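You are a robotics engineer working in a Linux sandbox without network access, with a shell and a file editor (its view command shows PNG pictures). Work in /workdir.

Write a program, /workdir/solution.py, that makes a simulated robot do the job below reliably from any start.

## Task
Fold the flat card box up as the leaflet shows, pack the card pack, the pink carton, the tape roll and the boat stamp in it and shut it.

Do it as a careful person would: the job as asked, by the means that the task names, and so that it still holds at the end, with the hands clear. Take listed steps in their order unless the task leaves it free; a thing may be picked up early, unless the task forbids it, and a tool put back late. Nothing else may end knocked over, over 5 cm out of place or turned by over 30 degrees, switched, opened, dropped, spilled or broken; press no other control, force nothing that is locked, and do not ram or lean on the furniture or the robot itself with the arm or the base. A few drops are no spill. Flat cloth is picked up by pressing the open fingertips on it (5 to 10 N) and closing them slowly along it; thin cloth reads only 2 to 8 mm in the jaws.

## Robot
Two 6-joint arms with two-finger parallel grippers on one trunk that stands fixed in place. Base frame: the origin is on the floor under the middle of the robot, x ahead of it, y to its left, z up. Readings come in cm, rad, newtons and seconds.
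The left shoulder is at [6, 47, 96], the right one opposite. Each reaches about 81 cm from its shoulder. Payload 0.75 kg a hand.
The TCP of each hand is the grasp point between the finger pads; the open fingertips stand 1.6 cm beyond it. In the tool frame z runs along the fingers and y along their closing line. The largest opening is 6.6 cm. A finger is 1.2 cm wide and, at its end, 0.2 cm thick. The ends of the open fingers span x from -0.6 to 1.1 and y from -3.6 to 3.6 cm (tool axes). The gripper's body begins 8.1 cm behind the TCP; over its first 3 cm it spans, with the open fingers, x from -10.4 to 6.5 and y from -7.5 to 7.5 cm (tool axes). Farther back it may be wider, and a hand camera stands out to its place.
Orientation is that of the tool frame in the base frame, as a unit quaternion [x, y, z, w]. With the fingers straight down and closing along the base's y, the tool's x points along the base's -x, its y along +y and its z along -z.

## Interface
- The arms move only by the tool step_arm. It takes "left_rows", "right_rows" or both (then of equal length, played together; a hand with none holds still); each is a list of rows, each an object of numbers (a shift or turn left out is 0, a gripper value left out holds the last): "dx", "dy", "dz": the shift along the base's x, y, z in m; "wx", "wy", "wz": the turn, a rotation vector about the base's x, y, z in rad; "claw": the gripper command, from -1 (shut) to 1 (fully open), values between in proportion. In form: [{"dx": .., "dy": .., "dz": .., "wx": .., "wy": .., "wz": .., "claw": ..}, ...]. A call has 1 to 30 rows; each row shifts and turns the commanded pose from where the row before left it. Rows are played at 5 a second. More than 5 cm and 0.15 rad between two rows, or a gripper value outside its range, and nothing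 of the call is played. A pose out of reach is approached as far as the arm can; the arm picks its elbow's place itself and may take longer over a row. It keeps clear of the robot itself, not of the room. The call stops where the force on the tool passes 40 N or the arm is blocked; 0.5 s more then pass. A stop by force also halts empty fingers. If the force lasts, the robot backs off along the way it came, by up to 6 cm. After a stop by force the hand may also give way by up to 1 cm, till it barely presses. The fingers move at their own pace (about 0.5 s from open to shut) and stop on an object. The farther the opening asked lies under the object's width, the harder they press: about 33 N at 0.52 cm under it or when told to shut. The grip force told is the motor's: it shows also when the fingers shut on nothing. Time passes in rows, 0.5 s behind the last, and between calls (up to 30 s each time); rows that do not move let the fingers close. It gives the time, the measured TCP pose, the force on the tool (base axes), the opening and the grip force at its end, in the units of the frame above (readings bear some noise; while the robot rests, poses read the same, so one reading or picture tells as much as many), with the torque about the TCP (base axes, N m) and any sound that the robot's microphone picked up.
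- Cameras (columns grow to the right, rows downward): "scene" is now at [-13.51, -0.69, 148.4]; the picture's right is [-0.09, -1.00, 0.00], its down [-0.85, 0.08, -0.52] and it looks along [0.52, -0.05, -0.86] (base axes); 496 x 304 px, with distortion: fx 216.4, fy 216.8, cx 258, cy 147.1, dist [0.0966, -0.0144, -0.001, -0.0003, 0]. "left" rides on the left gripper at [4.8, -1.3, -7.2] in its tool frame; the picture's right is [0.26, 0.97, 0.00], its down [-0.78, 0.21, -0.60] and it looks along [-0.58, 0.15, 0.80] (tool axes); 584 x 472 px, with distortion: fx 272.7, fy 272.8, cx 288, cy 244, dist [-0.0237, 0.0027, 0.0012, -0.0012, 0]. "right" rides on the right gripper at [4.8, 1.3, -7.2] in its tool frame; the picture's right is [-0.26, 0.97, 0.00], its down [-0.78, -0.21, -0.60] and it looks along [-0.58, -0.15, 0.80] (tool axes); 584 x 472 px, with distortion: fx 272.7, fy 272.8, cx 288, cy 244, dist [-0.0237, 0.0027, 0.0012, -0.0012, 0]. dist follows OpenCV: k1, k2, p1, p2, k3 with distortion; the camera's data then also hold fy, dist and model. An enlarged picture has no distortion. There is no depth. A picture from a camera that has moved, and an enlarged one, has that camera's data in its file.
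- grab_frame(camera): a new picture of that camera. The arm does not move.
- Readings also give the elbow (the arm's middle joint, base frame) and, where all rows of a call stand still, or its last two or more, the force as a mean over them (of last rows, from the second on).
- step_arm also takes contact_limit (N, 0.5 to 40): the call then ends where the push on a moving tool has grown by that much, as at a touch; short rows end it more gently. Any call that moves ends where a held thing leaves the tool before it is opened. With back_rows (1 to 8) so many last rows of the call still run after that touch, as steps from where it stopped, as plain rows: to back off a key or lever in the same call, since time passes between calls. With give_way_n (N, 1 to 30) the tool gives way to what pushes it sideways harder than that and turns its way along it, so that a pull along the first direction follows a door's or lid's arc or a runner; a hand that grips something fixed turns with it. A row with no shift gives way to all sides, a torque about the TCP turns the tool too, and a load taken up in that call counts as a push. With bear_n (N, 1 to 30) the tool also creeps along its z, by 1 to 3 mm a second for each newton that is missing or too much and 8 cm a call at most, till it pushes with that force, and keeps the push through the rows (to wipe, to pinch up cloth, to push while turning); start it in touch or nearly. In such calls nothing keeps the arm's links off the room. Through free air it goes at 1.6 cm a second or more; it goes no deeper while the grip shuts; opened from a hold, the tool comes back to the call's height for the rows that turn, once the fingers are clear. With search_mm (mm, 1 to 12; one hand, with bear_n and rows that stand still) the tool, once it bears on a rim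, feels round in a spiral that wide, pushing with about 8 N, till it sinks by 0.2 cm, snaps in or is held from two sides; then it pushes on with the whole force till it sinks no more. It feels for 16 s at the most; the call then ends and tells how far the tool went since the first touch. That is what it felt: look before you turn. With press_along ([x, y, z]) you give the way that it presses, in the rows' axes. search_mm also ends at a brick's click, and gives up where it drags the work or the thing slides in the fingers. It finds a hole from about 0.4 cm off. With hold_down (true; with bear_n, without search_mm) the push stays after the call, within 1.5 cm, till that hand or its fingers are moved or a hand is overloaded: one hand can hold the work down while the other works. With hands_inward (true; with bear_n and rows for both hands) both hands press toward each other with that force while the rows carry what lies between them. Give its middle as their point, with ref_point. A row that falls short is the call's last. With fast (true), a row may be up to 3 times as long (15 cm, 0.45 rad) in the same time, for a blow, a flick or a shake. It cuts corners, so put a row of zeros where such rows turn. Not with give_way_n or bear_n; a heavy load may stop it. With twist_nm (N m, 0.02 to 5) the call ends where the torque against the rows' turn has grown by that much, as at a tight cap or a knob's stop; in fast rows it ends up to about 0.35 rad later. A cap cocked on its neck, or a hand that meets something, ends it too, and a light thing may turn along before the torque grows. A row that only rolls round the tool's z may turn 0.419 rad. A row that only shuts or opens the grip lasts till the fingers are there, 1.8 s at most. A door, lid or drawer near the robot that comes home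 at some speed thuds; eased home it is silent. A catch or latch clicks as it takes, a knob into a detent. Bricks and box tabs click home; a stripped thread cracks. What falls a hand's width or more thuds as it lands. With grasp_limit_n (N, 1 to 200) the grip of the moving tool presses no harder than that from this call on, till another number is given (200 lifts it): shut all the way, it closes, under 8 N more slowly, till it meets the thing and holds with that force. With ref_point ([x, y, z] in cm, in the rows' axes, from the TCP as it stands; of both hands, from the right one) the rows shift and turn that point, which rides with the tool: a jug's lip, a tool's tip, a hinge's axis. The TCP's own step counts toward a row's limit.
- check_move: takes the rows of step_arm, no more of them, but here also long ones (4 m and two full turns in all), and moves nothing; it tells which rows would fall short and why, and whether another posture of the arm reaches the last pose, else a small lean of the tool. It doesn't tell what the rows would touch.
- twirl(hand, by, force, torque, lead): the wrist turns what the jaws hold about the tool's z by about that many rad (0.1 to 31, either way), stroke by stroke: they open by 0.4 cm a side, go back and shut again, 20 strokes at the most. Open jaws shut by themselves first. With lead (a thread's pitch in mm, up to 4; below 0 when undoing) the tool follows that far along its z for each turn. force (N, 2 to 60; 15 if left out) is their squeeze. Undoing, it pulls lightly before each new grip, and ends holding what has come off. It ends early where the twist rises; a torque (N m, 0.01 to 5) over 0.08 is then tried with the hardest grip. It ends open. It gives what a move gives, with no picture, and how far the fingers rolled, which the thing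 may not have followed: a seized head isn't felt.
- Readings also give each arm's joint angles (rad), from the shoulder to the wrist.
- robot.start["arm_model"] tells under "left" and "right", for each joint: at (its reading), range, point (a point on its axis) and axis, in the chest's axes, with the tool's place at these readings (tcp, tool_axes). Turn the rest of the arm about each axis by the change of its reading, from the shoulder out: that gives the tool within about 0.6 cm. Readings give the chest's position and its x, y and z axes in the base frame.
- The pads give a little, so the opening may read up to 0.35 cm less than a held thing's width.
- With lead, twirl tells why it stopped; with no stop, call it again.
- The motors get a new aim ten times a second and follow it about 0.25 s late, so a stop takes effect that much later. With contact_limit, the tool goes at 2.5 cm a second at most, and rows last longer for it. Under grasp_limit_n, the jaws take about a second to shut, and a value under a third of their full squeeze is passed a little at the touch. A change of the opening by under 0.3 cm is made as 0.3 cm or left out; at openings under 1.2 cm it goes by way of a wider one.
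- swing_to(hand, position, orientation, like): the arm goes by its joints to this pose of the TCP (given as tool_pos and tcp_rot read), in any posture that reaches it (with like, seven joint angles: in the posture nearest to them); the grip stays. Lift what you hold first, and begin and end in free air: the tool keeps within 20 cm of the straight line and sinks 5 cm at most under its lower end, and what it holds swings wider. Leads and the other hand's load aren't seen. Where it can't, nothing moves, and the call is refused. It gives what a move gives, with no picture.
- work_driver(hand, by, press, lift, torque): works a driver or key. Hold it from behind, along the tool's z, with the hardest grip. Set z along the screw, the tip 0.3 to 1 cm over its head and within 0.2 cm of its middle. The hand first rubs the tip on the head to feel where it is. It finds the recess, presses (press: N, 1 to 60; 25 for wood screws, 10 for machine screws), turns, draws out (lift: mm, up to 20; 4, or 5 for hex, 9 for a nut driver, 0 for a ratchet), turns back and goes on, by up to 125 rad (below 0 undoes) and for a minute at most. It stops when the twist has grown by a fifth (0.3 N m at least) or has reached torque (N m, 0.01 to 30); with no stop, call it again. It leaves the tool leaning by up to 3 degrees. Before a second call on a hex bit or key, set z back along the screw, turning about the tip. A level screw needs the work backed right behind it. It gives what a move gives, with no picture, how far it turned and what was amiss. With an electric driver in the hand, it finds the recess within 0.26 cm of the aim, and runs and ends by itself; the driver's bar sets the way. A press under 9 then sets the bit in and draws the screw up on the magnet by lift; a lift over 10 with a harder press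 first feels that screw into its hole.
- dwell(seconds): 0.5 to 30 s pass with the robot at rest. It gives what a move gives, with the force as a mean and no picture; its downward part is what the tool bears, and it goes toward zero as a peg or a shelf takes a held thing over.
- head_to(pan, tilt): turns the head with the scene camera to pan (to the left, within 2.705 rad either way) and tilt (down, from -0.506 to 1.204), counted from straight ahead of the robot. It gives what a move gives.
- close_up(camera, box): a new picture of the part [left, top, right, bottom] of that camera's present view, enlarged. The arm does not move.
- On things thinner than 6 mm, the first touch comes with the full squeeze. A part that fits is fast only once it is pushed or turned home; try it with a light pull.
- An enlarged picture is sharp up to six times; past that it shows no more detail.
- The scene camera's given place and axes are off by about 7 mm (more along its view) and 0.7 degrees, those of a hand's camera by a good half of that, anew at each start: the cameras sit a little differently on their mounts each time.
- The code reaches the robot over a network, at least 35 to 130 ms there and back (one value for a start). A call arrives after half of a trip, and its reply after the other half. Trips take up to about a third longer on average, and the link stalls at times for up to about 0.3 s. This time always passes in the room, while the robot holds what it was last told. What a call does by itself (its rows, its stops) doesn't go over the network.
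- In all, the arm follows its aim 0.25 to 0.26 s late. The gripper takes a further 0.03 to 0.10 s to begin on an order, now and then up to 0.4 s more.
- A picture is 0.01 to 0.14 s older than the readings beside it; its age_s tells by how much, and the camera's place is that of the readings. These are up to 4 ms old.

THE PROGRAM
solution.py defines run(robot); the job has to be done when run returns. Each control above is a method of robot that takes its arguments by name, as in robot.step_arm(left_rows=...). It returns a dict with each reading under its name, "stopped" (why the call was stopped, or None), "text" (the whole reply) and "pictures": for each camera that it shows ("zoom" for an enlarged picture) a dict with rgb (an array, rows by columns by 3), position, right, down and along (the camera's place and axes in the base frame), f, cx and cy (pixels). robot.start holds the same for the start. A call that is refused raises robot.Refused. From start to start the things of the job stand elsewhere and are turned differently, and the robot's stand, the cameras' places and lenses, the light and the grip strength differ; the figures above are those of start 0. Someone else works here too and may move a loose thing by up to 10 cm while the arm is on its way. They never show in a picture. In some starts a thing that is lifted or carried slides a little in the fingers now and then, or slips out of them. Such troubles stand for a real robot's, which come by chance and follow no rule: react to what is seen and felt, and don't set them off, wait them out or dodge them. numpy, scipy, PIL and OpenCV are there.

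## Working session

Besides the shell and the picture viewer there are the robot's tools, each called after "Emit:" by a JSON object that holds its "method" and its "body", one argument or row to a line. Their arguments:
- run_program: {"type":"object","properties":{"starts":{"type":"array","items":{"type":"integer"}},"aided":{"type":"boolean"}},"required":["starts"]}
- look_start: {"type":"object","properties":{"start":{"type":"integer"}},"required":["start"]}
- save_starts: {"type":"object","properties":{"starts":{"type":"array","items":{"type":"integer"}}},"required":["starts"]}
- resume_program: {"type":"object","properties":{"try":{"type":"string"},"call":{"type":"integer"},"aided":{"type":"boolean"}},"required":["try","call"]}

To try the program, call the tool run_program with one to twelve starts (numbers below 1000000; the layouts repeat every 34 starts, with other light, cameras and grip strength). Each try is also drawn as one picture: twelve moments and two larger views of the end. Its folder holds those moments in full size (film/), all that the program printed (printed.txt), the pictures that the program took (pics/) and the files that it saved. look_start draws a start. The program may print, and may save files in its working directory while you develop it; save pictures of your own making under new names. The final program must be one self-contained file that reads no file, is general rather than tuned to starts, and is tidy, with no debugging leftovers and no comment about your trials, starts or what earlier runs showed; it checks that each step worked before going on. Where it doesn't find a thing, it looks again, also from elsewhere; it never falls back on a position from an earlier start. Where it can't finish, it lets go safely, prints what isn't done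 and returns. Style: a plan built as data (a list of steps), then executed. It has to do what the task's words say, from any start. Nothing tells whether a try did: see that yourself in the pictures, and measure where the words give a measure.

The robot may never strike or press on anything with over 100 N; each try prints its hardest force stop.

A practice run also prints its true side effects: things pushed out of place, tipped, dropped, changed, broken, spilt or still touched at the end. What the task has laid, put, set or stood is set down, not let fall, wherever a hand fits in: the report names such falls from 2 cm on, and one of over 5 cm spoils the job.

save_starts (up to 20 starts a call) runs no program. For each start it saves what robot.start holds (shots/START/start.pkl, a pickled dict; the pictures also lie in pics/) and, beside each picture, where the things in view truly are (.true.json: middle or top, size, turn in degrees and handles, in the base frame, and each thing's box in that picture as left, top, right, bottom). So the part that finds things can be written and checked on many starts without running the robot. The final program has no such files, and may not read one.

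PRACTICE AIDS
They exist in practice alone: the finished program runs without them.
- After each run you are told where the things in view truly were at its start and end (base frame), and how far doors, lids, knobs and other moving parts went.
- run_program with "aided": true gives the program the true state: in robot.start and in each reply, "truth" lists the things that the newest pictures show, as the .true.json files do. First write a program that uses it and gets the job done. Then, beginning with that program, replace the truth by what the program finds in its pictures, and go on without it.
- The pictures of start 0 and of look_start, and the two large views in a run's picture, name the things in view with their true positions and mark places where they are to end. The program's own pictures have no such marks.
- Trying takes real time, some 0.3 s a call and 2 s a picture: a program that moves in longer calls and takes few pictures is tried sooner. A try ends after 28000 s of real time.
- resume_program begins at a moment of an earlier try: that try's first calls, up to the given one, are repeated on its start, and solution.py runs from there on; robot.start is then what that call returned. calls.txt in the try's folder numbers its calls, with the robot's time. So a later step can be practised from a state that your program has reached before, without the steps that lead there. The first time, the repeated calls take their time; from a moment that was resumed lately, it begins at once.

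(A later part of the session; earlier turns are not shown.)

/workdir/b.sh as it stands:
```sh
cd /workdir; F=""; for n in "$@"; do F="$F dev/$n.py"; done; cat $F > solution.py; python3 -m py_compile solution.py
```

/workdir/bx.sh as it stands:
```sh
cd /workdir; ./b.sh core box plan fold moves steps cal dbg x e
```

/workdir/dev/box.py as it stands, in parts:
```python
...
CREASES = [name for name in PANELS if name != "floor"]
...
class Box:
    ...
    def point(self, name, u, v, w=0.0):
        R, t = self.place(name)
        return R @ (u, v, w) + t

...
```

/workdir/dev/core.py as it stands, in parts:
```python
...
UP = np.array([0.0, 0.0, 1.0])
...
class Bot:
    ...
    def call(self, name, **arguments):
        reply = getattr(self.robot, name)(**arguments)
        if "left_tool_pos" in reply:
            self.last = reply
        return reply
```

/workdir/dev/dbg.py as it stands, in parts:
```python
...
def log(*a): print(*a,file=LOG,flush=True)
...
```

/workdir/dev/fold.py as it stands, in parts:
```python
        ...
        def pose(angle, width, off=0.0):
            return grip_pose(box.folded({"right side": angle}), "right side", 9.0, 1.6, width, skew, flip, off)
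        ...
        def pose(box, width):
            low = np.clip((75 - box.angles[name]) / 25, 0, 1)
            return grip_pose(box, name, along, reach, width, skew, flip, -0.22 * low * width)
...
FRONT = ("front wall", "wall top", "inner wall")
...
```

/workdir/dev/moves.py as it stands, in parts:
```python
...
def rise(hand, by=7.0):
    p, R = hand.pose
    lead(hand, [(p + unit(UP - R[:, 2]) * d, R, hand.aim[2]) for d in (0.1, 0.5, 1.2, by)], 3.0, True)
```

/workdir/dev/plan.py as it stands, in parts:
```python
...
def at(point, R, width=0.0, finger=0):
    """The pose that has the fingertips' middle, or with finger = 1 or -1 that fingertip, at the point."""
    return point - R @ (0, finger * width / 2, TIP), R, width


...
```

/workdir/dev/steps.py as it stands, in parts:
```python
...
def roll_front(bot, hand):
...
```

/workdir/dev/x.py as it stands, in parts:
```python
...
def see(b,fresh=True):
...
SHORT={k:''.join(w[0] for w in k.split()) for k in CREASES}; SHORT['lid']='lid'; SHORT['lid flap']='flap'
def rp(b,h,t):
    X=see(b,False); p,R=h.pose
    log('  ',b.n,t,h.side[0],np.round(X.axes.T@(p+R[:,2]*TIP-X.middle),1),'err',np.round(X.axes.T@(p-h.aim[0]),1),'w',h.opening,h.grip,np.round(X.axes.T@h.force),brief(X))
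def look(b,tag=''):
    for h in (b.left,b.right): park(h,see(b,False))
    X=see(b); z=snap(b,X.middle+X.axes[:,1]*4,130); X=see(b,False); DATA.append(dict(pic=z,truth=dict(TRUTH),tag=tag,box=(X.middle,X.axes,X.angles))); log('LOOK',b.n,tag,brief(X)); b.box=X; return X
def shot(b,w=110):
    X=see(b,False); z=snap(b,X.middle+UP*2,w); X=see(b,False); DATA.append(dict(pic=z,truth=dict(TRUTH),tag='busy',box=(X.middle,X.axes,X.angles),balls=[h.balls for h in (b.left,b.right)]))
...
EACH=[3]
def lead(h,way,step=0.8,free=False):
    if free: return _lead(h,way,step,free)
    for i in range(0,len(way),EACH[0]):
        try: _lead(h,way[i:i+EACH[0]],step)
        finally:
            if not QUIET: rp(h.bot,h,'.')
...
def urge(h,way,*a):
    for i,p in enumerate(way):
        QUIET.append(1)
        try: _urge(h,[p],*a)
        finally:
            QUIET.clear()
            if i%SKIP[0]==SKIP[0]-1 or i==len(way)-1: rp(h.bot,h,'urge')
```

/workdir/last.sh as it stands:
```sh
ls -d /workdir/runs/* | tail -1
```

```bash
cd /workdir; cat dev/cal.py dev/dbg.py dev/x.py dev/e.py
```

```text
CAL={(1, 'right'): [0.0246, 0.0081, -0.0057, -0.0692, -0.0657, -0.011, -1.4231, 0.1332, 0.0969, -0.0095, 0.0075, 0.0293, 0.1802, -0.2763, -0.0044, -0.0002, -0.0004], (1, 'left'): [0.0169, -0.0029, 0.0079, -0.0513, 0.0004, -0.0225, 0.2606, 0.2204, 0.0758, -0.0054, -0.0036, -0.5419, 0.2393, 0.0889, 0.0057, 0.0036, -0.0005], (2, 'right'): [-0.0052, -0.0033, -0.0053, 0.0172, -0.0008, -0.0457, -0.2696, -0.147, 0.0418, -0.0002, -0.0036, -0.364, 0.0034, -0.2126, 0.0053, 0.0023, -0.0008], (2, 'left'): [-0.0155, -0.0104, -0.0016, 0.0612, -0.0348, 0.0329, -0.6264, -0.5109, -0.0187, 0.0025, -0.0085, 0.1715, -0.2962, -0.4615, 0.0014, -0.0, 0.0007], (42, 'right'): [-0.0159, 0.0008, 0.0045, 0.0511, 0.0067, -0.0617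, 0.1615, -0.0995, 0.1358, 0.0012, -0.0034, -1.2502, -0.2223, 1.5867, 0.002, -0.0041, -0.0012], (42, 'left'): [0.0025, -0.0033, 0.0013, -0.0109, 0.0123, 0.0006, 0.2871, 0.112, 0.1269, -0.0001, -0.0012, 0.4999, -0.3436, -0.1736, -0.0039, 0.0017, 0.0002]}
import pickle
np.set_printoptions(precision=2, suppress=True, linewidth=200)
LOG=open('log.txt','w'); DATA=[]; TRUTH={}
def log(*a): print(*a,file=LOG,flush=True)
_call=Bot.call
FRESH=set()
def note(r):
    if r.get('truth'): FRESH.clear()
    for t in r.get('truth') or []: n=t['name'].replace('flat card box ',''); TRUTH[n]=t; FRESH.add(n)
def call(self,name,**k):
    r=_call(self,name,**k); note(r); self.n=getattr(self,'n',0)+1
    if r.get('stopped'): log('STOP',r['stopped'][:110])
    for line in r.get('text','').split('\n'):
        if any(w in line for w in ('click','thud','sound','crack')): log('SOUND',line[:160])
    return r
Bot.call=call
def rec(b,tag='',**more):
    r={k:v for k,v in b.last.items() if k not in('pictures','text','arm_model','truth')}
    r.update(tag=tag,truth=dict(TRUTH),n=b.n,**more)
    for h in (b.left,b.right): r[h.side]=dict(command=h.command,aim=h.aim,play=h.play,sag=h.sag)
    DATA.append(r)
def dump(): pickle.dump(DATA,open('data.pkl','wb'))
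def tbox():
    t=TRUTH['flat card box']; return np.array(t['centre'][:2]+[74.0]),about(UP,t['yaw'])
def angles(): return {k:t['now'] for k,t in TRUTH.items() if 'now' in t and abs(t['now'])>1.5}
def proj(c,P):
    q=np.asarray(P,float)-c['position']; z=q@c['along']
    return np.stack([c['f']*(q@c['right'])/z+c['cx'],c['f']*(q@c['down'])/z+c['cy']],-1)
def aim(b,P):
    d=np.asarray(P)-np.array([-13,0,148.4])
    b.call('head_to',pan=float(np.arctan2(d[1],d[0]+8)),tilt=float(np.arctan2(-d[2],np.hypot(d[0],d[1]))))
    b.cam=b.call('grab_frame',camera='scene')['pictures']['scene']
def snap(b,P,w=83):
    c=proj(b.cam,P); h=w*304/496
    return b.call('close_up',camera='scene',box=[int(x) for x in (c[0]-w/2,c[1]-h/2,c[0]+w/2,c[1]+h/2)])['pictures']['zoom']
MODEL={"left": {"point": [[6.0, 47.0, -4.81], [6.0, 47.0, 0.0], [6.0, 47.0, 0.0], [18.39, 34.64, 25.08], [32.44, 20.62, 22.64], [39.47, 13.61, 21.42], [39.38, 13.74, 10.95]], "tcp": [39.31, 13.86, 1.45]}, "right": {"point": [[6.0, -47.0, -4.8], [6.0, -47.0, 0.0], [6.0, -47.0, 0.0], [4.34, -45.46, 30.5], [18.59, -58.69, 25.8], [25.71, -65.31, 23.46], [25.54, -65.18, 12.98]], "tcp": [25.38, -65.07, 3.49]}}
def begin(robot):
    b=Bot(robot,MODEL); note(robot.start); b.n=0
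    return b
def tips(h,o,B):
    p,R=h.pose; return [B.T@(p+R@[0,s*h.opening/2,TIP]-o) for s in (1,-1)]
def rep(b,h,t):
    o,B=tbox(); T=TRUTH['flat card box']
    log(t,*tips(h,o,B),'w',h.opening,h.grip,np.round(B.T@h.force),angles(),T['centre'],T['yaw'],T['tilt'])
_pr=Hand.play_rows
def pr(self,*a,**k):
    s=_pr(self,*a,**k); rec(self.bot,'',hand=self.side,stop=s); return s
Hand.play_rows=pr
def st(p): return np.array([(p[0]+p[1]-20)/2**.5,(p[0]-p[1])/2**.5])
BOARD={1:(58,-10,-47)}
Z=np.zeros(3); DOWN=[0,0,-1]
def run(robot):
    try: go(robot)
    except Trouble as e: log('TROUBLE',e)
    finally: dump()
def fromst(s,t): return np.array([10+(s+t)/2**.5,10+(s-t)/2**.5,74.14])
def setup(robot):
    b=begin(robot); b.table_edge=20/2**.5
    T=BOARD.get(globals().get('START',1)); c,R=np.array(T[:2]+(0,)),about(UP,T[2])
    g=[c+R@(u,v,z) for u in np.linspace(-8.5,8.5,13) for v in np.linspace(-9.5,9.5,14) for z in (74.9,76.6) if z<75 or (abs(u)<7.5 and abs(v)<8.5)]
    l=[np.array([43,52,74])+np.array([27,-32,0])*t+np.array([0.38,0.32,0.87])*z for t in np.linspace(0,1,20) for z in range(0,30,2)]
    b.things=np.array(g+l,float); return b
def see(b,fresh=True):
    if fresh: b.call('grab_frame',camera='scene')
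    t=TRUTH['flat card box']; B=about(UP,t['yaw']); ang={k:v['now'] for k,v in TRUTH.items() if k in CREASES}
    X=Box(Z,np.eye(3),ang); A=[Z];C=[t['centre']]
    for n in CREASES:
        if n in FRESH and (PANELS[n][0] in FRESH or PANELS[n][0]=='floor') and PANELS[n][0] in('floor','left side','right side','back wall','front wall'):
            c,o,nn=X.hinge(n); ax=cross(o,nn); a=np.array(TRUTH[n]['axis'],float); p=np.array(TRUTH[n]['pivot'],float)
            if PANELS[n][0]=='floor': A+=[c]; C+=[p]; AX.append((ax,a))
    A,C=np.array(A),np.array(C,float); V=[(x-A.mean(0),y-C.mean(0)) for x,y in zip(A,C)]
    for ax,a in AX: V.append((ax*8,a*8*np.sign((B@ax)@a)))
    AX.clear(); V.append((np.array([3.,0,0]),B[:,0]*3))
    if t['tilt']<1: V.append((UP*50,UP*50))
    else: V.append((UP,UP))
    R=Rotation.align_vectors([y for x,y in V],[x for x,y in V])[0].as_matrix()
    m=C.mean(0)-R@A.mean(0)
    if t['tilt']<1 and m[2]<74.2: m[2]=74.14
    return Box(m,R,ang)
AX=[]
def brief(X): return '%s yaw %.0f z %.1f tilt %.0f %s'%(st(X.middle),X.yaw,X.middle[2],np.degrees(np.arccos(min(1,X.axes[2,2]))),' '.join('%s:%d'%(SHORT[k],round(v)) for k,v in X.angles.items() if abs(v)>2.5))
SHORT={k:''.join(w[0] for w in k.split()) for k in CREASES}; SHORT['lid']='lid'; SHORT['lid flap']='flap'
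def rp(b,h,t):
    X=see(b,False); p,R=h.pose
    log('  ',b.n,t,h.side[0],np.round(X.axes.T@(p+R[:,2]*TIP-X.middle),1),'err',np.round(X.axes.T@(p-h.aim[0]),1),'w',h.opening,h.grip,np.round(X.axes.T@h.force),brief(X))
def look(b,tag=''):
    for h in (b.left,b.right): park(h,see(b,False))
    X=see(b); z=snap(b,X.middle+X.axes[:,1]*4,130); X=see(b,False); DATA.append(dict(pic=z,truth=dict(TRUTH),tag=tag,box=(X.middle,X.axes,X.angles))); log('LOOK',b.n,tag,brief(X)); b.box=X; return X
def shot(b,w=110):
    X=see(b,False); z=snap(b,X.middle+UP*2,w); X=see(b,False); DATA.append(dict(pic=z,truth=dict(TRUTH),tag='busy',box=(X.middle,X.axes,X.angles),balls=[h.balls for h in (b.left,b.right)]))
_lead=lead
EACH=[3]
def lead(h,way,step=0.8,free=False):
    if free: return _lead(h,way,step,free)
    for i in range(0,len(way),EACH[0]):
        try: _lead(h,way[i:i+EACH[0]],step)
        finally:
            if not QUIET: rp(h.bot,h,'.')
_bear=bear
def bear(h,*a,**k): _bear(h,*a,**k); rp(h.bot,h,'bear')
def go(robot):
    b=setup(robot)
    for h in (b.left,b.right): h.correct(np.array(CAL[(START,h.side)]))
    X=see(b); aim(b,np.array([33,5,74.]))
    try: job(b)
    finally: log('end',b.n)

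QUIET=[]; SKIP=[2]
_urge=urge
def urge(h,way,*a):
    for i,p in enumerate(way):
        QUIET.append(1)
        try: _urge(h,[p],*a)
        finally:
            QUIET.clear()
            if i%SKIP[0]==SKIP[0]-1 or i==len(way)-1: rp(h.bot,h,'urge')
START=1
def P(x,y): return np.array([x,y,74.14])
def job(b):
    L,H=b.left,b.right; SKIP[0]=1
    roll_front(b,H)
    look(b)
```

Emit:
{"method": "resume_program", "body": {
  "try": "040_start1",
  "call": 325,
  "aided": true
}}

```text
start 1: the program ran to its end; ended at 588 s after 43 calls; force stops 1, the hardest at 40 N; side effects: order box is still touched; order box inner is still touched; order box left back ear is still touched; picture: runs/041_start1/film.png
truly, at the start (base frame, cm): flat card box middle [37.4, 11.7, 74.1], turned -44.0 degrees; card pack middle [59.2, -4.0, 75.7], turned -43.0 degrees; flat card box inside top [37.5, 11.8, 74.3], turned -44.0 degrees; pink carton middle [65.4, -10.5, 75.7], turned -54.0 degrees; tape roll middle [52.0, -10.2, 75.7], turned 133.0 degrees; boat stamp middle [57.8, -16.4, 75.7], turned -37.0 degrees; flat card box right front ear middle [38.8, -2.3, 74.1], turned to -0.0 degrees (shut 90.0, open 0.0); flat card box left front ear middle [23.4, 12.8, 74.1], turned to -0.0 degrees (shut 90.0, open 0.0); flat card box front wall middle [31.3, 5.4, 74.1], turned to -0.0 degrees (shut 90.0, open 0.0); flat card box wall top middle [29.5, 3.6, 74.1], turned to -0.0 degrees (shut 90.0, open 0.0); flat card box inner wall middle [27.8, 1.9, 74.1], turned to 0.0 degrees (shut 90.0, open 0.0); flat card box left side middle [29.7, 19.3, 74.1], turned to 0.0 degrees (shut 90.0, open 0.0); flat card box left back ear middle [35.8, 25.5, 74.1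], turned to 0.0 degrees (shut 90.0, open 0.0); flat card box right side middle [45.2, 4.2, 74.1], turned to 0.0 degrees (shut 90.0, open 0.0); flat card box back wall middle [43.6, 18.0, 74.1], turned to -0.0 degrees (shut 90.0, open 0.0); goods board middle [58.0, -10.0, 74.4], turned -47.0 degrees
truly, at the end (base frame, cm): flat card box middle [34.7, 2.0, 74.1], turned -17.0 degrees; card pack middle [59.2, -4.0, 75.7], turned -43.0 degrees; flat card box inside top [34.7, 2.1, 74.3], turned -17.0 degrees; pink carton middle [65.4, -10.5, 75.7], turned -54.0 degrees; tape roll middle [52.0, -10.2, 75.7], turned 133.0 degrees; boat stamp middle [57.8, -16.4, 75.7], turned -37.0 degrees; flat card box wall top middle [32.7, -4.6, 78.5], turned to 77.1 degrees (shut 90.0, open 0.0); flat card box inner wall middle [33.3, -2.4, 78.1], turned to 35.4 degrees (shut 90.0, open 0.0); flat card box front wall middle [32.6, -4.7, 76.3], turned to 82.3 degrees (shut 90.0, open 0.0); flat card box left back ear middle [28.6, 12.9, 76.3], turned to -11.2 degrees (shut 90.0, open 0.0); flat card box left side middle [26.5, 4.5, 76.3], turned to 92.1 degrees (shut 90.0, open 0.0); flat card box back wall middle [37.3, 10.4, 74.2], turned to 0.3 degrees (shut 90.0, open 0.0); flat card box left front ear middle [27.3, -1.6, 76.2], turned to 106.5 degrees (shut 90.0, open 0.0); flat card box right front ear middle [38.6, -5.7, 76.3], turned to 94.2 degrees (shut 90.0, open 0.0); flat card box right side middle [43.0, -0.6, 76.3], turned to 88.9 degrees (shut 90.0, open 0.0); flat card box right back ear middle [42.5, 6.1, 76.3], turned to 91.1 degrees (shut 90.0, open 0.0)
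truly, parts that move: flat card box right front ear turns from 90 (shut) to 0 (open) degrees: -0 at the start, -0 to 108.4 on the way, 94.2 at the end; flat card box left front ear turns from 90 (shut) to 0 (open) degrees: -0 at the start, -0 to 110.8 on the way, 106.5 at the end; flat card box front wall turns from 90 (shut) to 0 (open) degrees: -0 at the start, -0.2 to 92.3 on the way, 82.3 at the end; flat card box wall top turns from 90 (shut) to 0 (open) degrees: -0 at the start, -0.4 to 92.4 on the way, 77.1 at the end; flat card box inner wall turns from 90 (shut) to 0 (open) degrees: 0 at the start, 0 to 35.6 on the way, 35.4 at the end; flat card box left side turns from 90 (shut) to 0 (open) degrees: 0 at the start, 0 to 92.3 on the way, 92.1 at the end; flat card box left back ear turns from 90 (shut) to 0 (open) degrees: 0 at the start, -12 to 91.7 on the way, -11.2 at the end; flat card box right side turns from 90 (shut) to 0 (open) degrees: 0 at the start, 0 to 92.1 on the way, 88.9 at the end
```

```bash
cd /workdir; cat $(./last.sh)/log.txt | cut -c1-220; tail -5 runs/040_start1/log.txt | cut -c1-220; ls runs/041_start1 runs/041_start1/pics
```

```text
LOOK 5  [11.42 23.2 ] yaw -18 z 74.1 tilt 0 rs:83 rfe:91 lfe:92
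   chose roll the front wall [0.11 0.46 0.13] ((0, 30, 0, 10, 1), (-4, 3.5, 30, 90, 180))
   13 bear l [-4.3  3.7  0.2] err [0. 0. 0.] w 0.0 17.4 [ 1.  2. 25.] [11.46 23.08] yaw -19 z 74.1 tilt 0 rs:83 rfe:91 rbe:91 ls:75 lfe:92 lbe:20
   19 urge r [ -0.  -15.6  -2.5] err [ 0.5 -0.4 -0.3] w 0.0 18.5 [ -1. -18.   5.] [11.66 23.15] yaw -18 z 74.1 tilt 0 rs:83 rfe:91 rbe:91 ls:74 lfe:91 lbe:19
   22 urge r [ -0.4 -15.    0.9] err [0.2 0.  0.3] w 0.0 18.9 [ 3. -8.  0.] [11.72 23.13] yaw -17 z 74.1 tilt 0 fw:10 wt:12 iw:11 rs:83 rfe:91 rbe:91 ls:74 lfe:91 lbe:20
   25 urge r [ -1.1 -13.6   3.5] err [-0.6  0.2  0.1] w 0.0 19.0 [ 4.  6. -7.] [11.73 23.11] yaw -17 z 74.1 tilt 0 fw:18 wt:31 iw:10 rs:83 rfe:91 rbe:91 ls:73 lfe:91 lbe:20
   28 urge r [ -0.9 -11.3   5.7] err [-0.3  0.1 -0. ] w 0.0 18.2 [-4. -6.  3.] [11.76 23.13] yaw -17 z 74.1 tilt 0 fw:35 wt:37 iw:13 rs:83 rfe:91 rbe:91 ls:73 lfe:91 lbe:20
   31 urge r [ 0.3 -8.9  7.5] err [0.6 0.1 0.1] w 0.0 18.9 [ 1. -1.  3.] [11.77 23.12] yaw -17 z 74.1 tilt 0 fw:54 wt:37 iw:10 rs:83 rfe:91 rbe:91 ls:73 lfe:91 lbe:20
   32 urge r [-0.  -6.9  7.6] err [ 0.2 -0.2 -0.2] w 0.0 18.7 [ -3. -10.   2.] [11.75 23.12] yaw -17 z 74.1 tilt 0 fw:74 wt:32 iw:8 rs:83 rfe:91 rbe:91 ls:73 lfe:91 lbe:20
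   33 urge r [-0.3 -5.3  7.4] err [-0.1 -0.1 -0.1] w 0.73 0.0 [ -3. -13.   1.] [11.75 23.12] yaw -17 z 74.1 tilt 0 fw:91 wt:29 iw:7 rs:83 rfe:93 rbe:91 ls:73 lfe:97 lbe:20
   34 urge r [-0.3 -5.1  7. ] err [-0.1  0.1  0.1] w 2.81 0.1 [-2. -9.  5.] [11.75 23.12] yaw -17 z 74.1 tilt 0 fw:92 wt:40 iw:12 rs:83 rfe:108 rbe:91 ls:74 lfe:104 lbe:20
   35 urge r [-0.3 -5.2  6.1] err [-0.1  0.4  0.1] w 4.75 0.6 [3. 6. 5.] [11.75 23.12] yaw -17 z 74.1 tilt 0 fw:92 wt:56 iw:13 rs:82 rfe:104 rbe:91 ls:77 lfe:111 lbe:15
   38 urge r [-0.4 -6.2  5.6] err [-0.2  0.3  0.3] w 5.88 0.9 [2. 8. 5.] [11.75 23.12] yaw -17 z 74.1 tilt 0 fw:88 wt:65 iw:14 rs:82 rfe:100 rbe:91 ls:79 lfe:108 lbe:11
   39 urge r [-0.4 -6.7  4.2] err [-0.2 -0.1 -0.2] w 5.86 0.7 [-0.  4. 12.] [11.75 23.12] yaw -17 z 74.1 tilt 0 fw:78 wt:92 iw:16 rs:90 rfe:93 rbe:91 ls:92 lfe:106 lbe:-10
   42 urge r [-0.3 -6.4  3.9] err [-0.1  0.2  0.6] w 5.48 0.0 [ -6. -11.  26.] [11.75 23.12] yaw -17 z 74.1 tilt 0 fw:81 wt:83 iw:29 rs:90 rfe:94 rbe:91 ls:92 lfe:106 lbe:-12
STOP stopped in row 2 (right hand): the force on the tool passed its limit at 40 N (the readings are from after the
   43 urge r [-0.4 -5.6  3.8] err [0. 0. 0.] w 4.2 0.0 [2. 3. 5.] [11.77 23.14] yaw -17 z 74.1 tilt 0 fw:82 wt:77 iw:36 rs:89 rfe:94 rbe:91 ls:92 lfe:106 lbe:-11
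end 43
TROUBLE the right hand was stopped
   120 urge r [-0.5 -7.1  6.9] err [-0.1 -0.1  0.2] w 2.35 0.1 [ -6. -11.   4.] [11.98 23.24] yaw -17 z 74.1 tilt 0 fw:91 wt:18 iw:6 rs:83 rfe:99 rbe:91 ls:79 lfe:95 lbe:92
STOP stopped in row 1 (right hand): the force on the tool passed its limit at 40 N (the readings are from after the
   123 urge r [-0.5 -6.6  5.1] err [0. 0. 0.] w 5.9 0.0 [2. 3. 4.] [12.15 23.26] yaw -17 z 74.1 tilt 0 fw:94 wt:58 iw:20 rs:80 rfe:126 rbe:91 ls:80 lfe:120 lbe:92
end 123
TROUBLE the right hand was stopped
runs/041_start1:
calls.txt
data.pkl
film
film.png
log.txt
pics
printed.txt
solution.py

runs/041_start1/pics:
374_scene.json
374_scene.png
375_scene.json
375_scene.png
377_scene.json
377_scene.png
378_scene.json
378_scene.png
379_zoom.json
379_zoom.png
```

View /workdir/runs/041_start1/film.png

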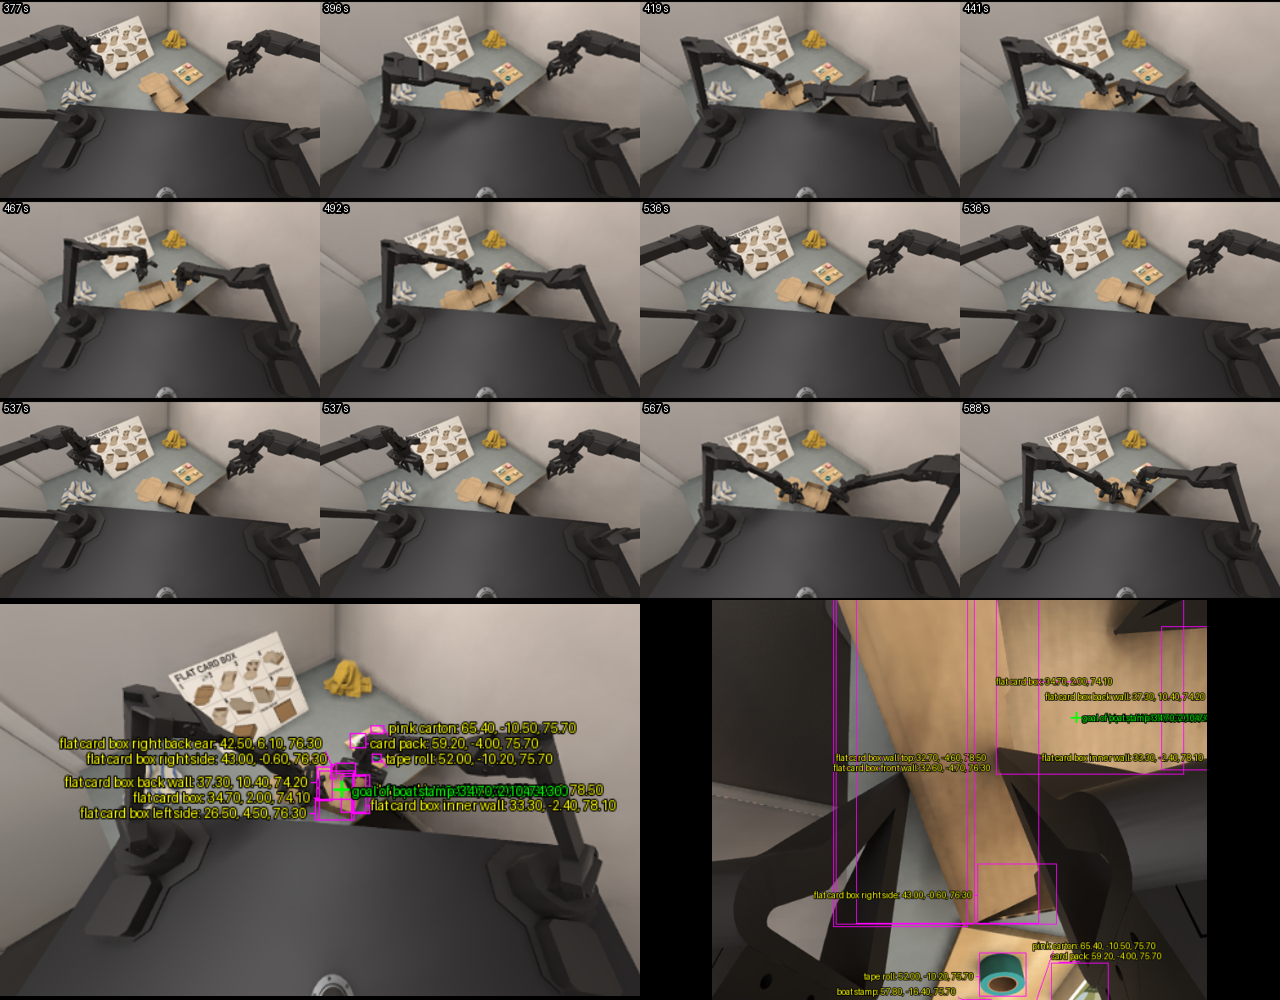

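```bash
cd /workdir; python3 - <<'E'
import re
s=open('dev/x.py').read()
s=s.replace("ang={k:v['now'] for k,v in TRUTH.items() if k in CREASES}","ang=dict({k:GUESS[SHORT[k]] for k in CREASES if SHORT[k] in GUESS},**{k:v['now'] for k,v in TRUTH.items() if k in CREASES})")
s=s.replace("AX=[]\n","AX=[]; GUESS={}\n")
open('dev/x.py','w').write(s)
E
cat > dev/e.py <<'E'
START=1
def P(x,y): return np.array([x,y,74.14])
GUESS.update(ls=80,rs=83,lbe=91,rbe=91,lfe=91,rfe=91)
def job(b):
    L,H=b.left,b.right; SKIP[0]=1
    roll_front(b,H)
    look(b)
E
./bx.sh
```

```text
(no output)
```

Emit:
{"method": "resume_program", "body": {
  "try": "040_start1",
  "call": 325,
  "aided": true
}}

```text
start 1: the program ran to its end; ended at 610 s after 55 calls; force stops 0; side effects: none; picture: runs/042_start1/film.png
truly, at the start (base frame, cm): flat card box middle [37.4, 11.7, 74.1], turned -44.0 degrees; card pack middle [59.2, -4.0, 75.7], turned -43.0 degrees; flat card box inside top [37.5, 11.8, 74.3], turned -44.0 degrees; pink carton middle [65.4, -10.5, 75.7], turned -54.0 degrees; tape roll middle [52.0, -10.2, 75.7], turned 133.0 degrees; boat stamp middle [57.8, -16.4, 75.7], turned -37.0 degrees; flat card box right front ear middle [38.8, -2.3, 74.1], turned to -0.0 degrees (shut 90.0, open 0.0); flat card box left front ear middle [23.4, 12.8, 74.1], turned to -0.0 degrees (shut 90.0, open 0.0); flat card box front wall middle [31.3, 5.4, 74.1], turned to -0.0 degrees (shut 90.0, open 0.0); flat card box wall top middle [29.5, 3.6, 74.1], turned to -0.0 degrees (shut 90.0, open 0.0); flat card box inner wall middle [27.8, 1.9, 74.1], turned to 0.0 degrees (shut 90.0, open 0.0); flat card box left side middle [29.7, 19.3, 74.1], turned to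 0.0 degrees (shut 90.0, open 0.0); flat card box left back ear middle [35.8, 25.5, 74.1], turned to 0.0 degrees (shut 90.0, open 0.0); flat card box right side middle [45.2, 4.2, 74.1], turned to 0.0 degrees (shut 90.0, open 0.0); flat card box back wall middle [43.6, 18.0, 74.1], turned to -0.0 degrees (shut 90.0, open 0.0); goods board middle [58.0, -10.0, 74.4], turned -47.0 degrees
truly, at the end (base frame, cm): flat card box middle [34.4, 2.2, 74.1], turned -18.0 degrees; card pack middle [59.2, -4.0, 75.7], turned -43.0 degrees; flat card box inside top [34.5, 2.4, 74.3], turned -18.0 degrees; pink carton middle [65.4, -10.5, 75.7], turned -54.0 degrees; tape roll middle [52.0, -10.2, 75.7], turned 133.0 degrees; boat stamp middle [57.8, -16.4, 75.7], turned -37.0 degrees; flat card box wall top middle [31.5, -6.8, 77.7], turned to 46.6 degrees (shut 90.0, open 0.0); flat card box inner wall middle [32.1, -5.1, 79.3], turned to 50.4 degrees (shut 90.0, open 0.0); flat card box lid flap middle [42.1, 26.0, 74.2], turned to 0.3 degrees (shut 90.0, open 0.0); flat card box left lid wing middle [30.5, 21.8, 74.2], turned to 1.1 degrees (shut 90.0, open 0.0); striped hand towel middle [29.0, 66.1, 75.7], its own corners [[32.5, 55.5, 74.3], [21.1, 64.1, 74.1], [29.4, 71.5, 79.1], [36.8, 68.2, 74.1]], 36% lying open; flat card box front wall middle [32.0, -5.5, 75.8], turned to 48.9 degrees (shut 90.0, open 0.0); flat card box lid middle [39.7, 18.5, 74.2], turned to 0.0 degrees (shut 90.0, open 0.0); flat card box left front ear middle [26.5, -2.0, 76.6], turned to 87.9 degrees (shut 90.0, open 0.0); flat card box right side middle [42.9, -0.5, 76.3], turned to 83.2 degrees (shut 90.0, open 0.0); flat card box left back ear middle [30.2, 10.2, 76.6], turned to 91.5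 degrees (shut 90.0, open 0.0)
truly, parts that move: flat card box right front ear turns from 90 (shut) to 0 (open) degrees: -0 at the start, -0 to 108.4 on the way, 88 at the end; flat card box left front ear turns from 90 (shut) to 0 (open) degrees: -0 at the start, -0 to 101.7 on the way, 87.9 at the end; flat card box front wall turns from 90 (shut) to 0 (open) degrees: -0 at the start, -0 to 92.4 on the way, 48.9 at the end; flat card box wall top turns from 90 (shut) to 0 (open) degrees: -0 at the start, -0.4 to 93.6 on the way, 46.6 at the end; flat card box inner wall turns from 90 (shut) to 0 (open) degrees: 0 at the start, 0 to 100.1 on the way, 50.4 at the end; flat card box left side turns from 90 (shut) to 0 (open) degrees: 0 at the start, 0 to 91.2 on the way, 82.3 at the end; flat card box left back ear turns from 90 (shut) to 0 (open) degrees: 0 at the start, 0 to 91.5 on the way, 91.5 at the end; flat card box right side turns from 90 (shut) to 0 (open) degrees: 0 at the start, 0 to 90.4 on the way, 83.2 at the end
```

```bash
cd /workdir; cat $(./last.sh)/log.txt | cut -c1-220
```

```text
LOOK 5  [11.42 23.2 ] yaw -18 z 74.1 tilt 0 rs:83 rfe:91 rbe:91 ls:80 lfe:92 lbe:91
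   chose roll the front wall [0.11 0.33 0.42] ((0, 30, 0, 10, 1), (0, 3.5, 30, 90, 225))
   14 bear l [-0.4  3.7  0.2] err [0. 0. 0.] w 0.0 17.6 [-0.  2. 22.] [11.46 23.19] yaw -18 z 74.1 tilt 0 rs:83 rfe:91 rbe:91 ls:79 lfe:92 lbe:92
   19 urge r [ -0.1 -15.7  -2.5] err [ 0.4 -0.5 -0.3] w 0.0 18.8 [ -3. -24.  10.] [11.65 23.19] yaw -18 z 74.1 tilt 0 rs:83 rfe:91 rbe:91 ls:79 lfe:92 lbe:92
   21 urge r [ -0.4 -15.1   0.7] err [0.2 0.  0.2] w 0.0 18.9 [ 3. -9. -3.] [11.85 23.22] yaw -18 z 74.1 tilt 0 fw:9 wt:11 iw:10 rs:83 rfe:91 rbe:91 ls:79 lfe:91 lbe:92
   24 urge r [ -1.2 -13.6   3.5] err [-0.5  0.3  0.1] w 0.0 19.2 [ 5.  7. -6.] [11.85 23.22] yaw -18 z 74.1 tilt 0 fw:20 wt:28 iw:9 rs:83 rfe:91 rbe:91 ls:79 lfe:91 lbe:92
   27 urge r [ -1.  -11.4   5.7] err [-0.4  0.1 -0. ] w 0.0 19.0 [-4. -5.  4.] [11.85 23.22] yaw -18 z 74.1 tilt 0 fw:37 wt:34 iw:12 rs:83 rfe:91 rbe:91 ls:79 lfe:91 lbe:92
   28 urge r [ 0.  -9.1  7.5] err [ 0.3 -0.1  0.1] w 0.0 18.9 [-6. -9.  2.] [11.87 23.24] yaw -18 z 74.1 tilt 0 fw:53 wt:35 iw:11 rs:83 rfe:91 rbe:91 ls:79 lfe:91 lbe:92
   31 urge r [ 0.  -6.8  7.7] err [ 0.3 -0.  -0.1] w 0.0 18.8 [-1. -7.  3.] [11.87 23.24] yaw -18 z 74.1 tilt 0 fw:76 wt:29 iw:8 rs:83 rfe:91 rbe:91 ls:79 lfe:91 lbe:92
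   32 urge r [-0.3 -5.3  7.5] err [-0.  -0.1 -0. ] w 0.73 0.0 [ -3. -12.   2.] [11.87 23.24] yaw -18 z 74.1 tilt 0 fw:91 wt:28 iw:7 rs:83 rfe:96 rbe:91 ls:79 lfe:94 lbe:92
   33 urge r [-0.4 -5.   7.2] err [-0.1  0.2  0.3] w 2.79 0.0 [1. 0. 6.] [11.87 23.24] yaw -18 z 74.1 tilt 0 fw:92 wt:39 iw:12 rs:83 rfe:108 rbe:91 ls:79 lfe:102 lbe:92
   35 urge r [-0.4 -5.7  5.7] err [-0.1 -0.1 -0.2] w 4.77 1.3 [3. 6. 6.] [11.87 23.24] yaw -18 z 74.1 tilt 0 fw:79 wt:73 iw:14 rs:83 rfe:90 rbe:91 ls:82 lfe:96 lbe:92
   36 urge r [-0.4 -6.3  5.6] err [-0.2  0.2  0.3] w 5.84 1.5 [ 5. 12.  1.] [11.87 23.24] yaw -18 z 74.1 tilt 0 fw:78 wt:76 iw:14 rs:84 rfe:89 rbe:91 ls:83 lfe:94 lbe:92
   37 urge r [-0.4 -6.5  4.5] err [-0.1  0.2  0. ] w 5.84 1.1 [2. 5. 7.] [11.87 23.24] yaw -18 z 74.1 tilt 0 fw:73 wt:94 iw:15 rs:90 rfe:88 rbe:91 ls:90 lfe:93 lbe:92
   39 urge r [-0.4 -6.4  3.5] err [-0.1  0.2  0.1] w 5.65 3.2 [ 1.  4. 12.] [11.85 23.25] yaw -18 z 74.1 tilt 0 fw:77 wt:66 iw:57 rs:90 rfe:91 rbe:91 ls:91 lfe:93 lbe:92
   42 urge r [-0.5 -6.5  1.9] err [-0.2 -0.2 -0.6] w 4.33 2.1 [-2. -0. -0.] [11.82 23.25] yaw -18 z 74.1 tilt 0 fw:86 wt:68 iw:82 rs:90 rfe:89 rbe:91 ls:90 lfe:89 lbe:92
   43 urge r [-0.4 -6.2  2. ] err [-0.2 -0.   0.3] w 3.04 0.7 [-2.  1.  4.] [11.81 23.26] yaw -18 z 74.1 tilt 0 fw:87 wt:74 iw:80 rs:90 rfe:89 rbe:91 ls:90 lfe:89 lbe:92
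   44 urge r [-0.4 -6.3  1.5] err [-0.1 -0.   0.2] w 2.18 1.0 [-0.  3.  4.] [11.81 23.26] yaw -18 z 74.1 tilt 0 fw:88 wt:82 iw:83 rs:90 rfe:90 rbe:91 ls:90 lfe:90 lbe:92
   46 . r [-0.3 -6.2  1.5] err [-0.1  0.3  0.5] w 1.32 24.1 [ 0.  1. 14.] [11.74 23.28] yaw -18 z 74.1 tilt 0 fw:90 wt:72 iw:99 rs:88 rfe:90 rbe:91 ls:88 lfe:90 lbe:92
   48 . r [-0.1 -6.9  5.4] err [ 0.1 -0.4 -0.6] w 2.5 0.1 [-0.  1. -5.] [11.71 23.28] yaw -18 z 74.1 tilt 0 fw:58 wt:52 iw:55 rs:83 rfe:88 rbe:91 ls:83 lfe:88 lbe:92
LOOK 55  [11.79 22.77] yaw -18 z 74.1 tilt 0 fw:49 wt:47 iw:50 rs:83 rfe:88 rbe:91 ls:82 lfe:88 lbe:92
end 55
```

```bash
cd /workdir; sed -n 366,374p runs/042_start1/calls.txt | cut -c1-150
cat > dev/e.py <<'E'
START=1
def P(x,y): return np.array([x,y,74.14])
GUESS.update(ls=90,rs=90,lbe=91,rbe=91,lfe=91,rfe=91)
def job(b):
    L,H=b.left,b.right; SKIP[0]=1; EACH[0]=1
    X=see(b); R=H.pose[1]; rp(b,H,'s')
    urge(H,[at(X.point('floor',0,-6.1,1.0),R,2.8),at(X.point('floor',0,-6.1,0.45),R,2.8)],0.04)
    lead(H,[at(X.point('floor',0,-6.2,0.45),R,0)]); shot(b)
    lead(H,[at(X.point('floor',0,-6.2,0.45),R,0)])
    lead(H,[at(X.point('floor',0,-6.8,0.45),R,0)])
    lead(H,[at(X.point('floor',0,-7.4,0.45),R,0)])
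    lead(H,[at(X.point('floor',0,-6.3,0.45),R,0)])
    p,R,_=H.aim
    lead(H, [(p, R, 2.5), (p + UP * 5, R, 2.5)], 1.5)
    rise(H,3); rise(L)
    look(b)
E
./bx.sh
```

```text
366 587.1 s step_arm
367 587.9 s step_arm
368 589.2 s step_arm
369 590.6 s step_arm
370 590.7 s close_up
371 591.9 s step_arm
372 592.0 s close_up
373 594.2 s step_arm
374 595.7 s step_arm
```

Emit:
{"method": "resume_program", "body": {
  "try": "042_start1",
  "call": 368,
  "aided": true
}}

```text
start 1: the program ran to its end; ended at 617 s after 21 calls; force stops 0; side effects: none; picture: runs/043_start1/film.png
truly, at the start (base frame, cm): flat card box middle [37.4, 11.7, 74.1], turned -44.0 degrees; card pack middle [59.2, -4.0, 75.7], turned -43.0 degrees; flat card box inside top [37.5, 11.8, 74.3], turned -44.0 degrees; pink carton middle [65.4, -10.5, 75.7], turned -54.0 degrees; tape roll middle [52.0, -10.2, 75.7], turned 133.0 degrees; boat stamp middle [57.8, -16.4, 75.7], turned -37.0 degrees; flat card box right front ear middle [38.8, -2.3, 74.1], turned to -0.0 degrees (shut 90.0, open 0.0); flat card box left front ear middle [23.4, 12.8, 74.1], turned to -0.0 degrees (shut 90.0, open 0.0); flat card box front wall middle [31.3, 5.4, 74.1], turned to -0.0 degrees (shut 90.0, open 0.0); flat card box wall top middle [29.5, 3.6, 74.1], turned to -0.0 degrees (shut 90.0, open 0.0); flat card box inner wall middle [27.8, 1.9, 74.1], turned to 0.0 degrees (shut 90.0, open 0.0); flat card box left side middle [29.7, 19.3, 74.1], turned to 0.0 degrees (shut 90.0, open 0.0); flat card box left back ear middle [35.8, 25.5, 74.1], turned to 0.0 degrees (shut 90.0, open 0.0); flat card box right side middle [45.2, 4.2, 74.1], turned to 0.0 degrees (shut 90.0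, open 0.0); flat card box back wall middle [43.6, 18.0, 74.1], turned to -0.0 degrees (shut 90.0, open 0.0); goods board middle [58.0, -10.0, 74.4], turned -47.0 degrees
truly, at the end (base frame, cm): flat card box middle [32.6, 3.7, 74.2], turned -19.0 degrees; card pack middle [59.2, -4.0, 75.7], turned -43.0 degrees; flat card box inside top [32.7, 3.8, 74.3], turned -19.0 degrees; pink carton middle [65.4, -10.5, 75.7], turned -54.0 degrees; tape roll middle [52.0, -10.2, 75.7], turned 133.0 degrees; boat stamp middle [57.8, -16.4, 75.7], turned -37.0 degrees; flat card box lid flap middle [40.8, 27.3, 74.2], turned to 0.3 degrees (shut 90.0, open 0.0); flat card box left lid wing middle [29.1, 23.3, 74.2], turned to 1.1 degrees (shut 90.0, open 0.0); flat card box wall top middle [29.5, -5.3, 77.7], turned to 46.4 degrees (shut 90.0, open 0.0); flat card box inner wall middle [30.2, -3.4, 78.9], turned to 62.9 degrees (shut 90.0, open 0.0); striped hand towel middle [29.0, 66.1, 75.7], its own corners [[32.5, 55.5, 74.3], [21.1, 64.1, 74.1], [29.4, 71.5, 79.1], [36.8, 68.2, 74.1]], 36% lying open; flat card box lid middle [38.3, 19.9, 74.2], turned to -0.1 degrees (shut 90.0, open 0.0); flat card box front wall middle [30.0, -4.0, 75.8], turned to 48.6 degrees (shut 90.0, open 0.0); flat card box left back ear middle [28.5, 11.8, 76.6], turned to 89.8 degrees (shut 90.0, open 0.0); flat card box left front ear middle [24.5, -0.5, 76.7], turned to 84.6 degrees (shut 90.0, open 0.0); flat card box right side middle [41.1, 0.8, 76.3], turned to 83.0 degrees (shut 90.0, open 0.0)
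truly, parts that move: flat card box right front ear turns from 90 (shut) to 0 (open) degrees: -0 at the start, -0 to 108.4 on the way, 85.3 at the end; flat card box left front ear turns from 90 (shut) to 0 (open) degrees: -0 at the start, -0 to 101.7 on the way, 84.6 at the end; flat card box front wall turns from 90 (shut) to 0 (open) degrees: -0 at the start, -0 to 92.4 on the way, 48.6 at the end; flat card box wall top turns from 90 (shut) to 0 (open) degrees: -0 at the start, -0.4 to 93.6 on the way, 46.4 at the end; flat card box inner wall turns from 90 (shut) to 0 (open) degrees: 0 at the start, 0 to 109.8 on the way, 62.9 at the end; flat card box left side turns from 90 (shut) to 0 (open) degrees: 0 at the start, 0 to 91.2 on the way, 81.4 at the end; flat card box left back ear turns from 90 (shut) to 0 (open) degrees: 0 at the start, 0 to 91.5 on the way, 89.8 at the end; flat card box right side turns from 90 (shut) to 0 (open) degrees: 0 at the start, 0 to 90.4 on the way, 83 at the end
```

```bash
cd /workdir; cat $(./last.sh)/log.txt | cut -c1-220
```

```text
   4 s r [-0.4 -6.2  1.9] err [-0.  0. -0.] w 3.04 1.1 [-2.  0.  3.] [11.81 23.26] yaw -18 z 74.1 tilt 0 fw:87 wt:74 iw:79 rs:90 rfe:89 rbe:91 ls:90 lfe:89 lbe:92
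   5 urge r [ 0.  -6.1  0.6] err [ 0.   0.  -0.4] w 2.77 1.0 [-4. -7.  3.] [11.81 23.26] yaw -18 z 74.1 tilt 0 fw:88 wt:84 iw:78 rs:89 rfe:90 rbe:91 ls:89 lfe:90 lbe:92
   6 urge r [ 0.1 -6.1  0.5] err [0.1 0.  0. ] w 2.77 0.9 [-2. -1.  4.] [11.81 23.26] yaw -18 z 74.1 tilt 0 fw:88 wt:84 iw:77 rs:89 rfe:90 rbe:91 ls:89 lfe:89 lbe:92
   7 . r [ 0.1 -6.5  0.4] err [ 0.1 -0.3 -0.1] w 0.84 23.7 [4. 9. 2.] [11.82 23.28] yaw -18 z 74.1 tilt 0 fw:90 wt:71 iw:109 rs:88 rfe:90 rbe:91 ls:88 lfe:90 lbe:92
   9 . r [ 0.1 -6.5  0.4] err [ 0.1 -0.3 -0.1] w 0.84 23.7 [3. 9. 0.] [11.81 23.29] yaw -18 z 74.1 tilt 0 fw:90 wt:71 iw:109 rs:88 rfe:90 rbe:91 ls:88 lfe:90 lbe:92
   10 . r [ 0.1 -6.5  0.4] err [ 0.1  0.3 -0.1] w 0.84 24.1 [ 5. 18. -5.] [11.81 23.29] yaw -18 z 74.1 tilt 0 fw:90 wt:70 iw:110 rs:88 rfe:90 rbe:91 ls:88 lfe:90 lbe:92
   11 . r [ 0.1 -6.5  0.4] err [-0.2  0.5 -0.1] w 0.84 24.1 [ 5. 17. -6.] [11.34 23.25] yaw -18 z 74.1 tilt 0 fw:90 wt:70 iw:110 rs:88 rfe:90 rbe:91 ls:88 lfe:90 lbe:92
   12 . r [ 0.1 -6.4  0.4] err [-0.2 -0.6 -0.1] w 0.84 23.8 [ -6. -18.   9.] [11.27 23.29] yaw -18 z 74.1 tilt 0 fw:90 wt:71 iw:109 rs:88 rfe:90 rbe:91 ls:88 lfe:90 lbe:92
   13 . r [ 0.2 -6.2  0.3] err [-0.  -0.3 -0.1] w 2.52 0.1 [-4. -8.  4.] [11.27 23.29] yaw -18 z 74.1 tilt 0 fw:90 wt:70 iw:109 rs:88 rfe:90 rbe:91 ls:88 lfe:90 lbe:92
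   14 . r [ 0.5 -6.4  4.9] err [ 0.2 -0.6 -0.5] w 2.54 0.4 [ 2.  4. -5.] [11.27 23.29] yaw -18 z 74.1 tilt 0 fw:70 wt:48 iw:64 rs:84 rfe:88 rbe:91 ls:84 lfe:88 lbe:92
LOOK 21  [11.55 20.47] yaw -19 z 74.1 tilt 0 fw:49 wt:46 iw:63 rs:83 rfe:85 rbe:91 ls:81 lfe:85 lbe:90
end 21
```

```bash
cd /workdir; cat > dev/e.py <<'E'
START=1
def P(x,y): return np.array([x,y,74.14])
GUESS.update(ls=90,rs=90,lbe=91,rbe=91,lfe=91,rfe=91)
def job(b):
    L,H=b.left,b.right; SKIP[0]=1; EACH[0]=1
    X=see(b); p,R=H.pose; rp(b,H,'s')
    for cam in ('left','right'):
        c=b.call('grab_frame',camera=cam)['pictures'][cam]
    log({k:(TRUTH[k]['now'],TRUTH[k].get('size')) for k in FRONT})
    lead(H,[(p,R,2.5)])
    for i in range(4):
        b.call('dwell',seconds=1.0); see(b); rp(b,H,'dwell')
    log({k:(TRUTH[k]['now']) for k in FRONT})
    lead(H,[(p+UP*1.2,R,2.5)])
    lead(H,[(p+UP*1.2,R,0)])
    lead(H,[(p+UP*0.7,R,0)])
    lead(H,[(p+UP*0.2,R,0)])
    lead(H,[(p+UP*-0.3,R,0)])
    log({k:(TRUTH[k]['now']) for k in FRONT})
    p,R=H.pose
    lead(H, [(p, R, 2.5), (p + UP * 2, R, 2.5), (p + UP * 5, R, 2.5)], 1.5)
    rise(H,3); rise(L)
    look(b)
E
./bx.sh
```

```text
(no output)
```

Emit:
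{"method": "resume_program", "body": {
  "try": "043_start1",
  "call": 375,
  "aided": true
}}

```text
start 1: the program ran to its end; ended at 628 s after 30 calls; force stops 0; side effects: none; picture: runs/044_start1/film.png
truly, at the start (base frame, cm): flat card box middle [37.4, 11.7, 74.1], turned -44.0 degrees; card pack middle [59.2, -4.0, 75.7], turned -43.0 degrees; flat card box inside top [37.5, 11.8, 74.3], turned -44.0 degrees; pink carton middle [65.4, -10.5, 75.7], turned -54.0 degrees; tape roll middle [52.0, -10.2, 75.7], turned 133.0 degrees; boat stamp middle [57.8, -16.4, 75.7], turned -37.0 degrees; flat card box right front ear middle [38.8, -2.3, 74.1], turned to -0.0 degrees (shut 90.0, open 0.0); flat card box left front ear middle [23.4, 12.8, 74.1], turned to -0.0 degrees (shut 90.0, open 0.0); flat card box front wall middle [31.3, 5.4, 74.1], turned to -0.0 degrees (shut 90.0, open 0.0); flat card box wall top middle [29.5, 3.6, 74.1], turned to -0.0 degrees (shut 90.0, open 0.0); flat card box inner wall middle [27.8, 1.9, 74.1], turned to 0.0 degrees (shut 90.0, open 0.0); flat card box left side middle [29.7, 19.3, 74.1], turned to 0.0 degrees (shut 90.0, open 0.0); flat card box left back ear middle [35.8, 25.5, 74.1], turned to 0.0 degrees (shut 90.0, open 0.0); flat card box right side middle [45.2, 4.2, 74.1], turned to 0.0 degrees (shut 90.0, open 0.0); flat card box back wall middle [43.6, 18.0, 74.1], turned to -0.0 degrees (shut 90.0, open 0.0); goods board middle [58.0, -10.0, 74.4], turned -47.0 degrees
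truly, at the end (base frame, cm): flat card box middle [33.0, 3.8, 74.2], turned -19.0 degrees; card pack middle [59.2, -4.0, 75.7], turned -43.0 degrees; flat card box inside top [33.1, 3.9, 74.3], turned -19.0 degrees; pink carton middle [65.4, -10.5, 75.7], turned -54.0 degrees; tape roll middle [52.0, -10.2, 75.7], turned 133.0 degrees; boat stamp middle [57.8, -16.4, 75.7], turned -37.0 degrees; flat card box lid flap middle [41.1, 27.4, 74.2], turned to 0.3 degrees (shut 90.0, open 0.0); flat card box left lid wing middle [29.4, 23.4, 74.2], turned to 1.2 degrees (shut 90.0, open 0.0); flat card box wall top middle [30.0, -5.2, 77.8], turned to 46.4 degrees (shut 90.0, open 0.0); striped hand towel middle [29.0, 66.1, 75.7], its own corners [[32.5, 55.5, 74.3], [21.1, 64.1, 74.1], [29.4, 71.5, 79.1], [36.8, 68.2, 74.1]], 36% lying open; flat card box inner wall middle [30.6, -3.3, 78.8], turned to 63.2 degrees (shut 90.0, open 0.0); flat card box lid middle [38.6, 20.0, 74.2], turned to -0.1 degrees (shut 90.0, open 0.0); flat card box front wall middle [30.4, -3.9, 75.8], turned to 49.0 degrees (shut 90.0, open 0.0); flat card box left back ear middle [28.9, 11.8, 76.6], turned to 91.4 degrees (shut 90.0, open 0.0); flat card box left front ear middle [25.0, -0.3, 76.6], turned to 88.0 degrees (shut 90.0, open 0.0); flat card box right side middle [41.5, 0.9, 76.3], turned to 83.0 degrees (shut 90.0, open 0.0)
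truly, parts that move: flat card box right front ear turns from 90 (shut) to 0 (open) degrees: -0 at the start, -0 to -0 on the way, -0 at the end; flat card box left front ear turns from 90 (shut) to 0 (open) degrees: -0 at the start, -0 to 89.9 on the way, 88 at the end; flat card box front wall turns from 90 (shut) to 0 (open) degrees: -0 at the start, -0 to 90.4 on the way, 49 at the end; flat card box wall top turns from 90 (shut) to 0 (open) degrees: -0 at the start, -0 to 83.7 on the way, 46.4 at the end; flat card box inner wall turns from 90 (shut) to 0 (open) degrees: 0 at the start, 0 to 109.4 on the way, 63.2 at the end; flat card box left side turns from 90 (shut) to 0 (open) degrees: 0 at the start, 0 to 90 on the way, 82.1 at the end; flat card box left back ear turns from 90 (shut) to 0 (open) degrees: 0 at the start, 0 to 91.5 on the way, 91.4 at the end; flat card box right side turns from 90 (shut) to 0 (open) degrees: 0 at the start, 0 to 90 on the way, 83 at the end
```

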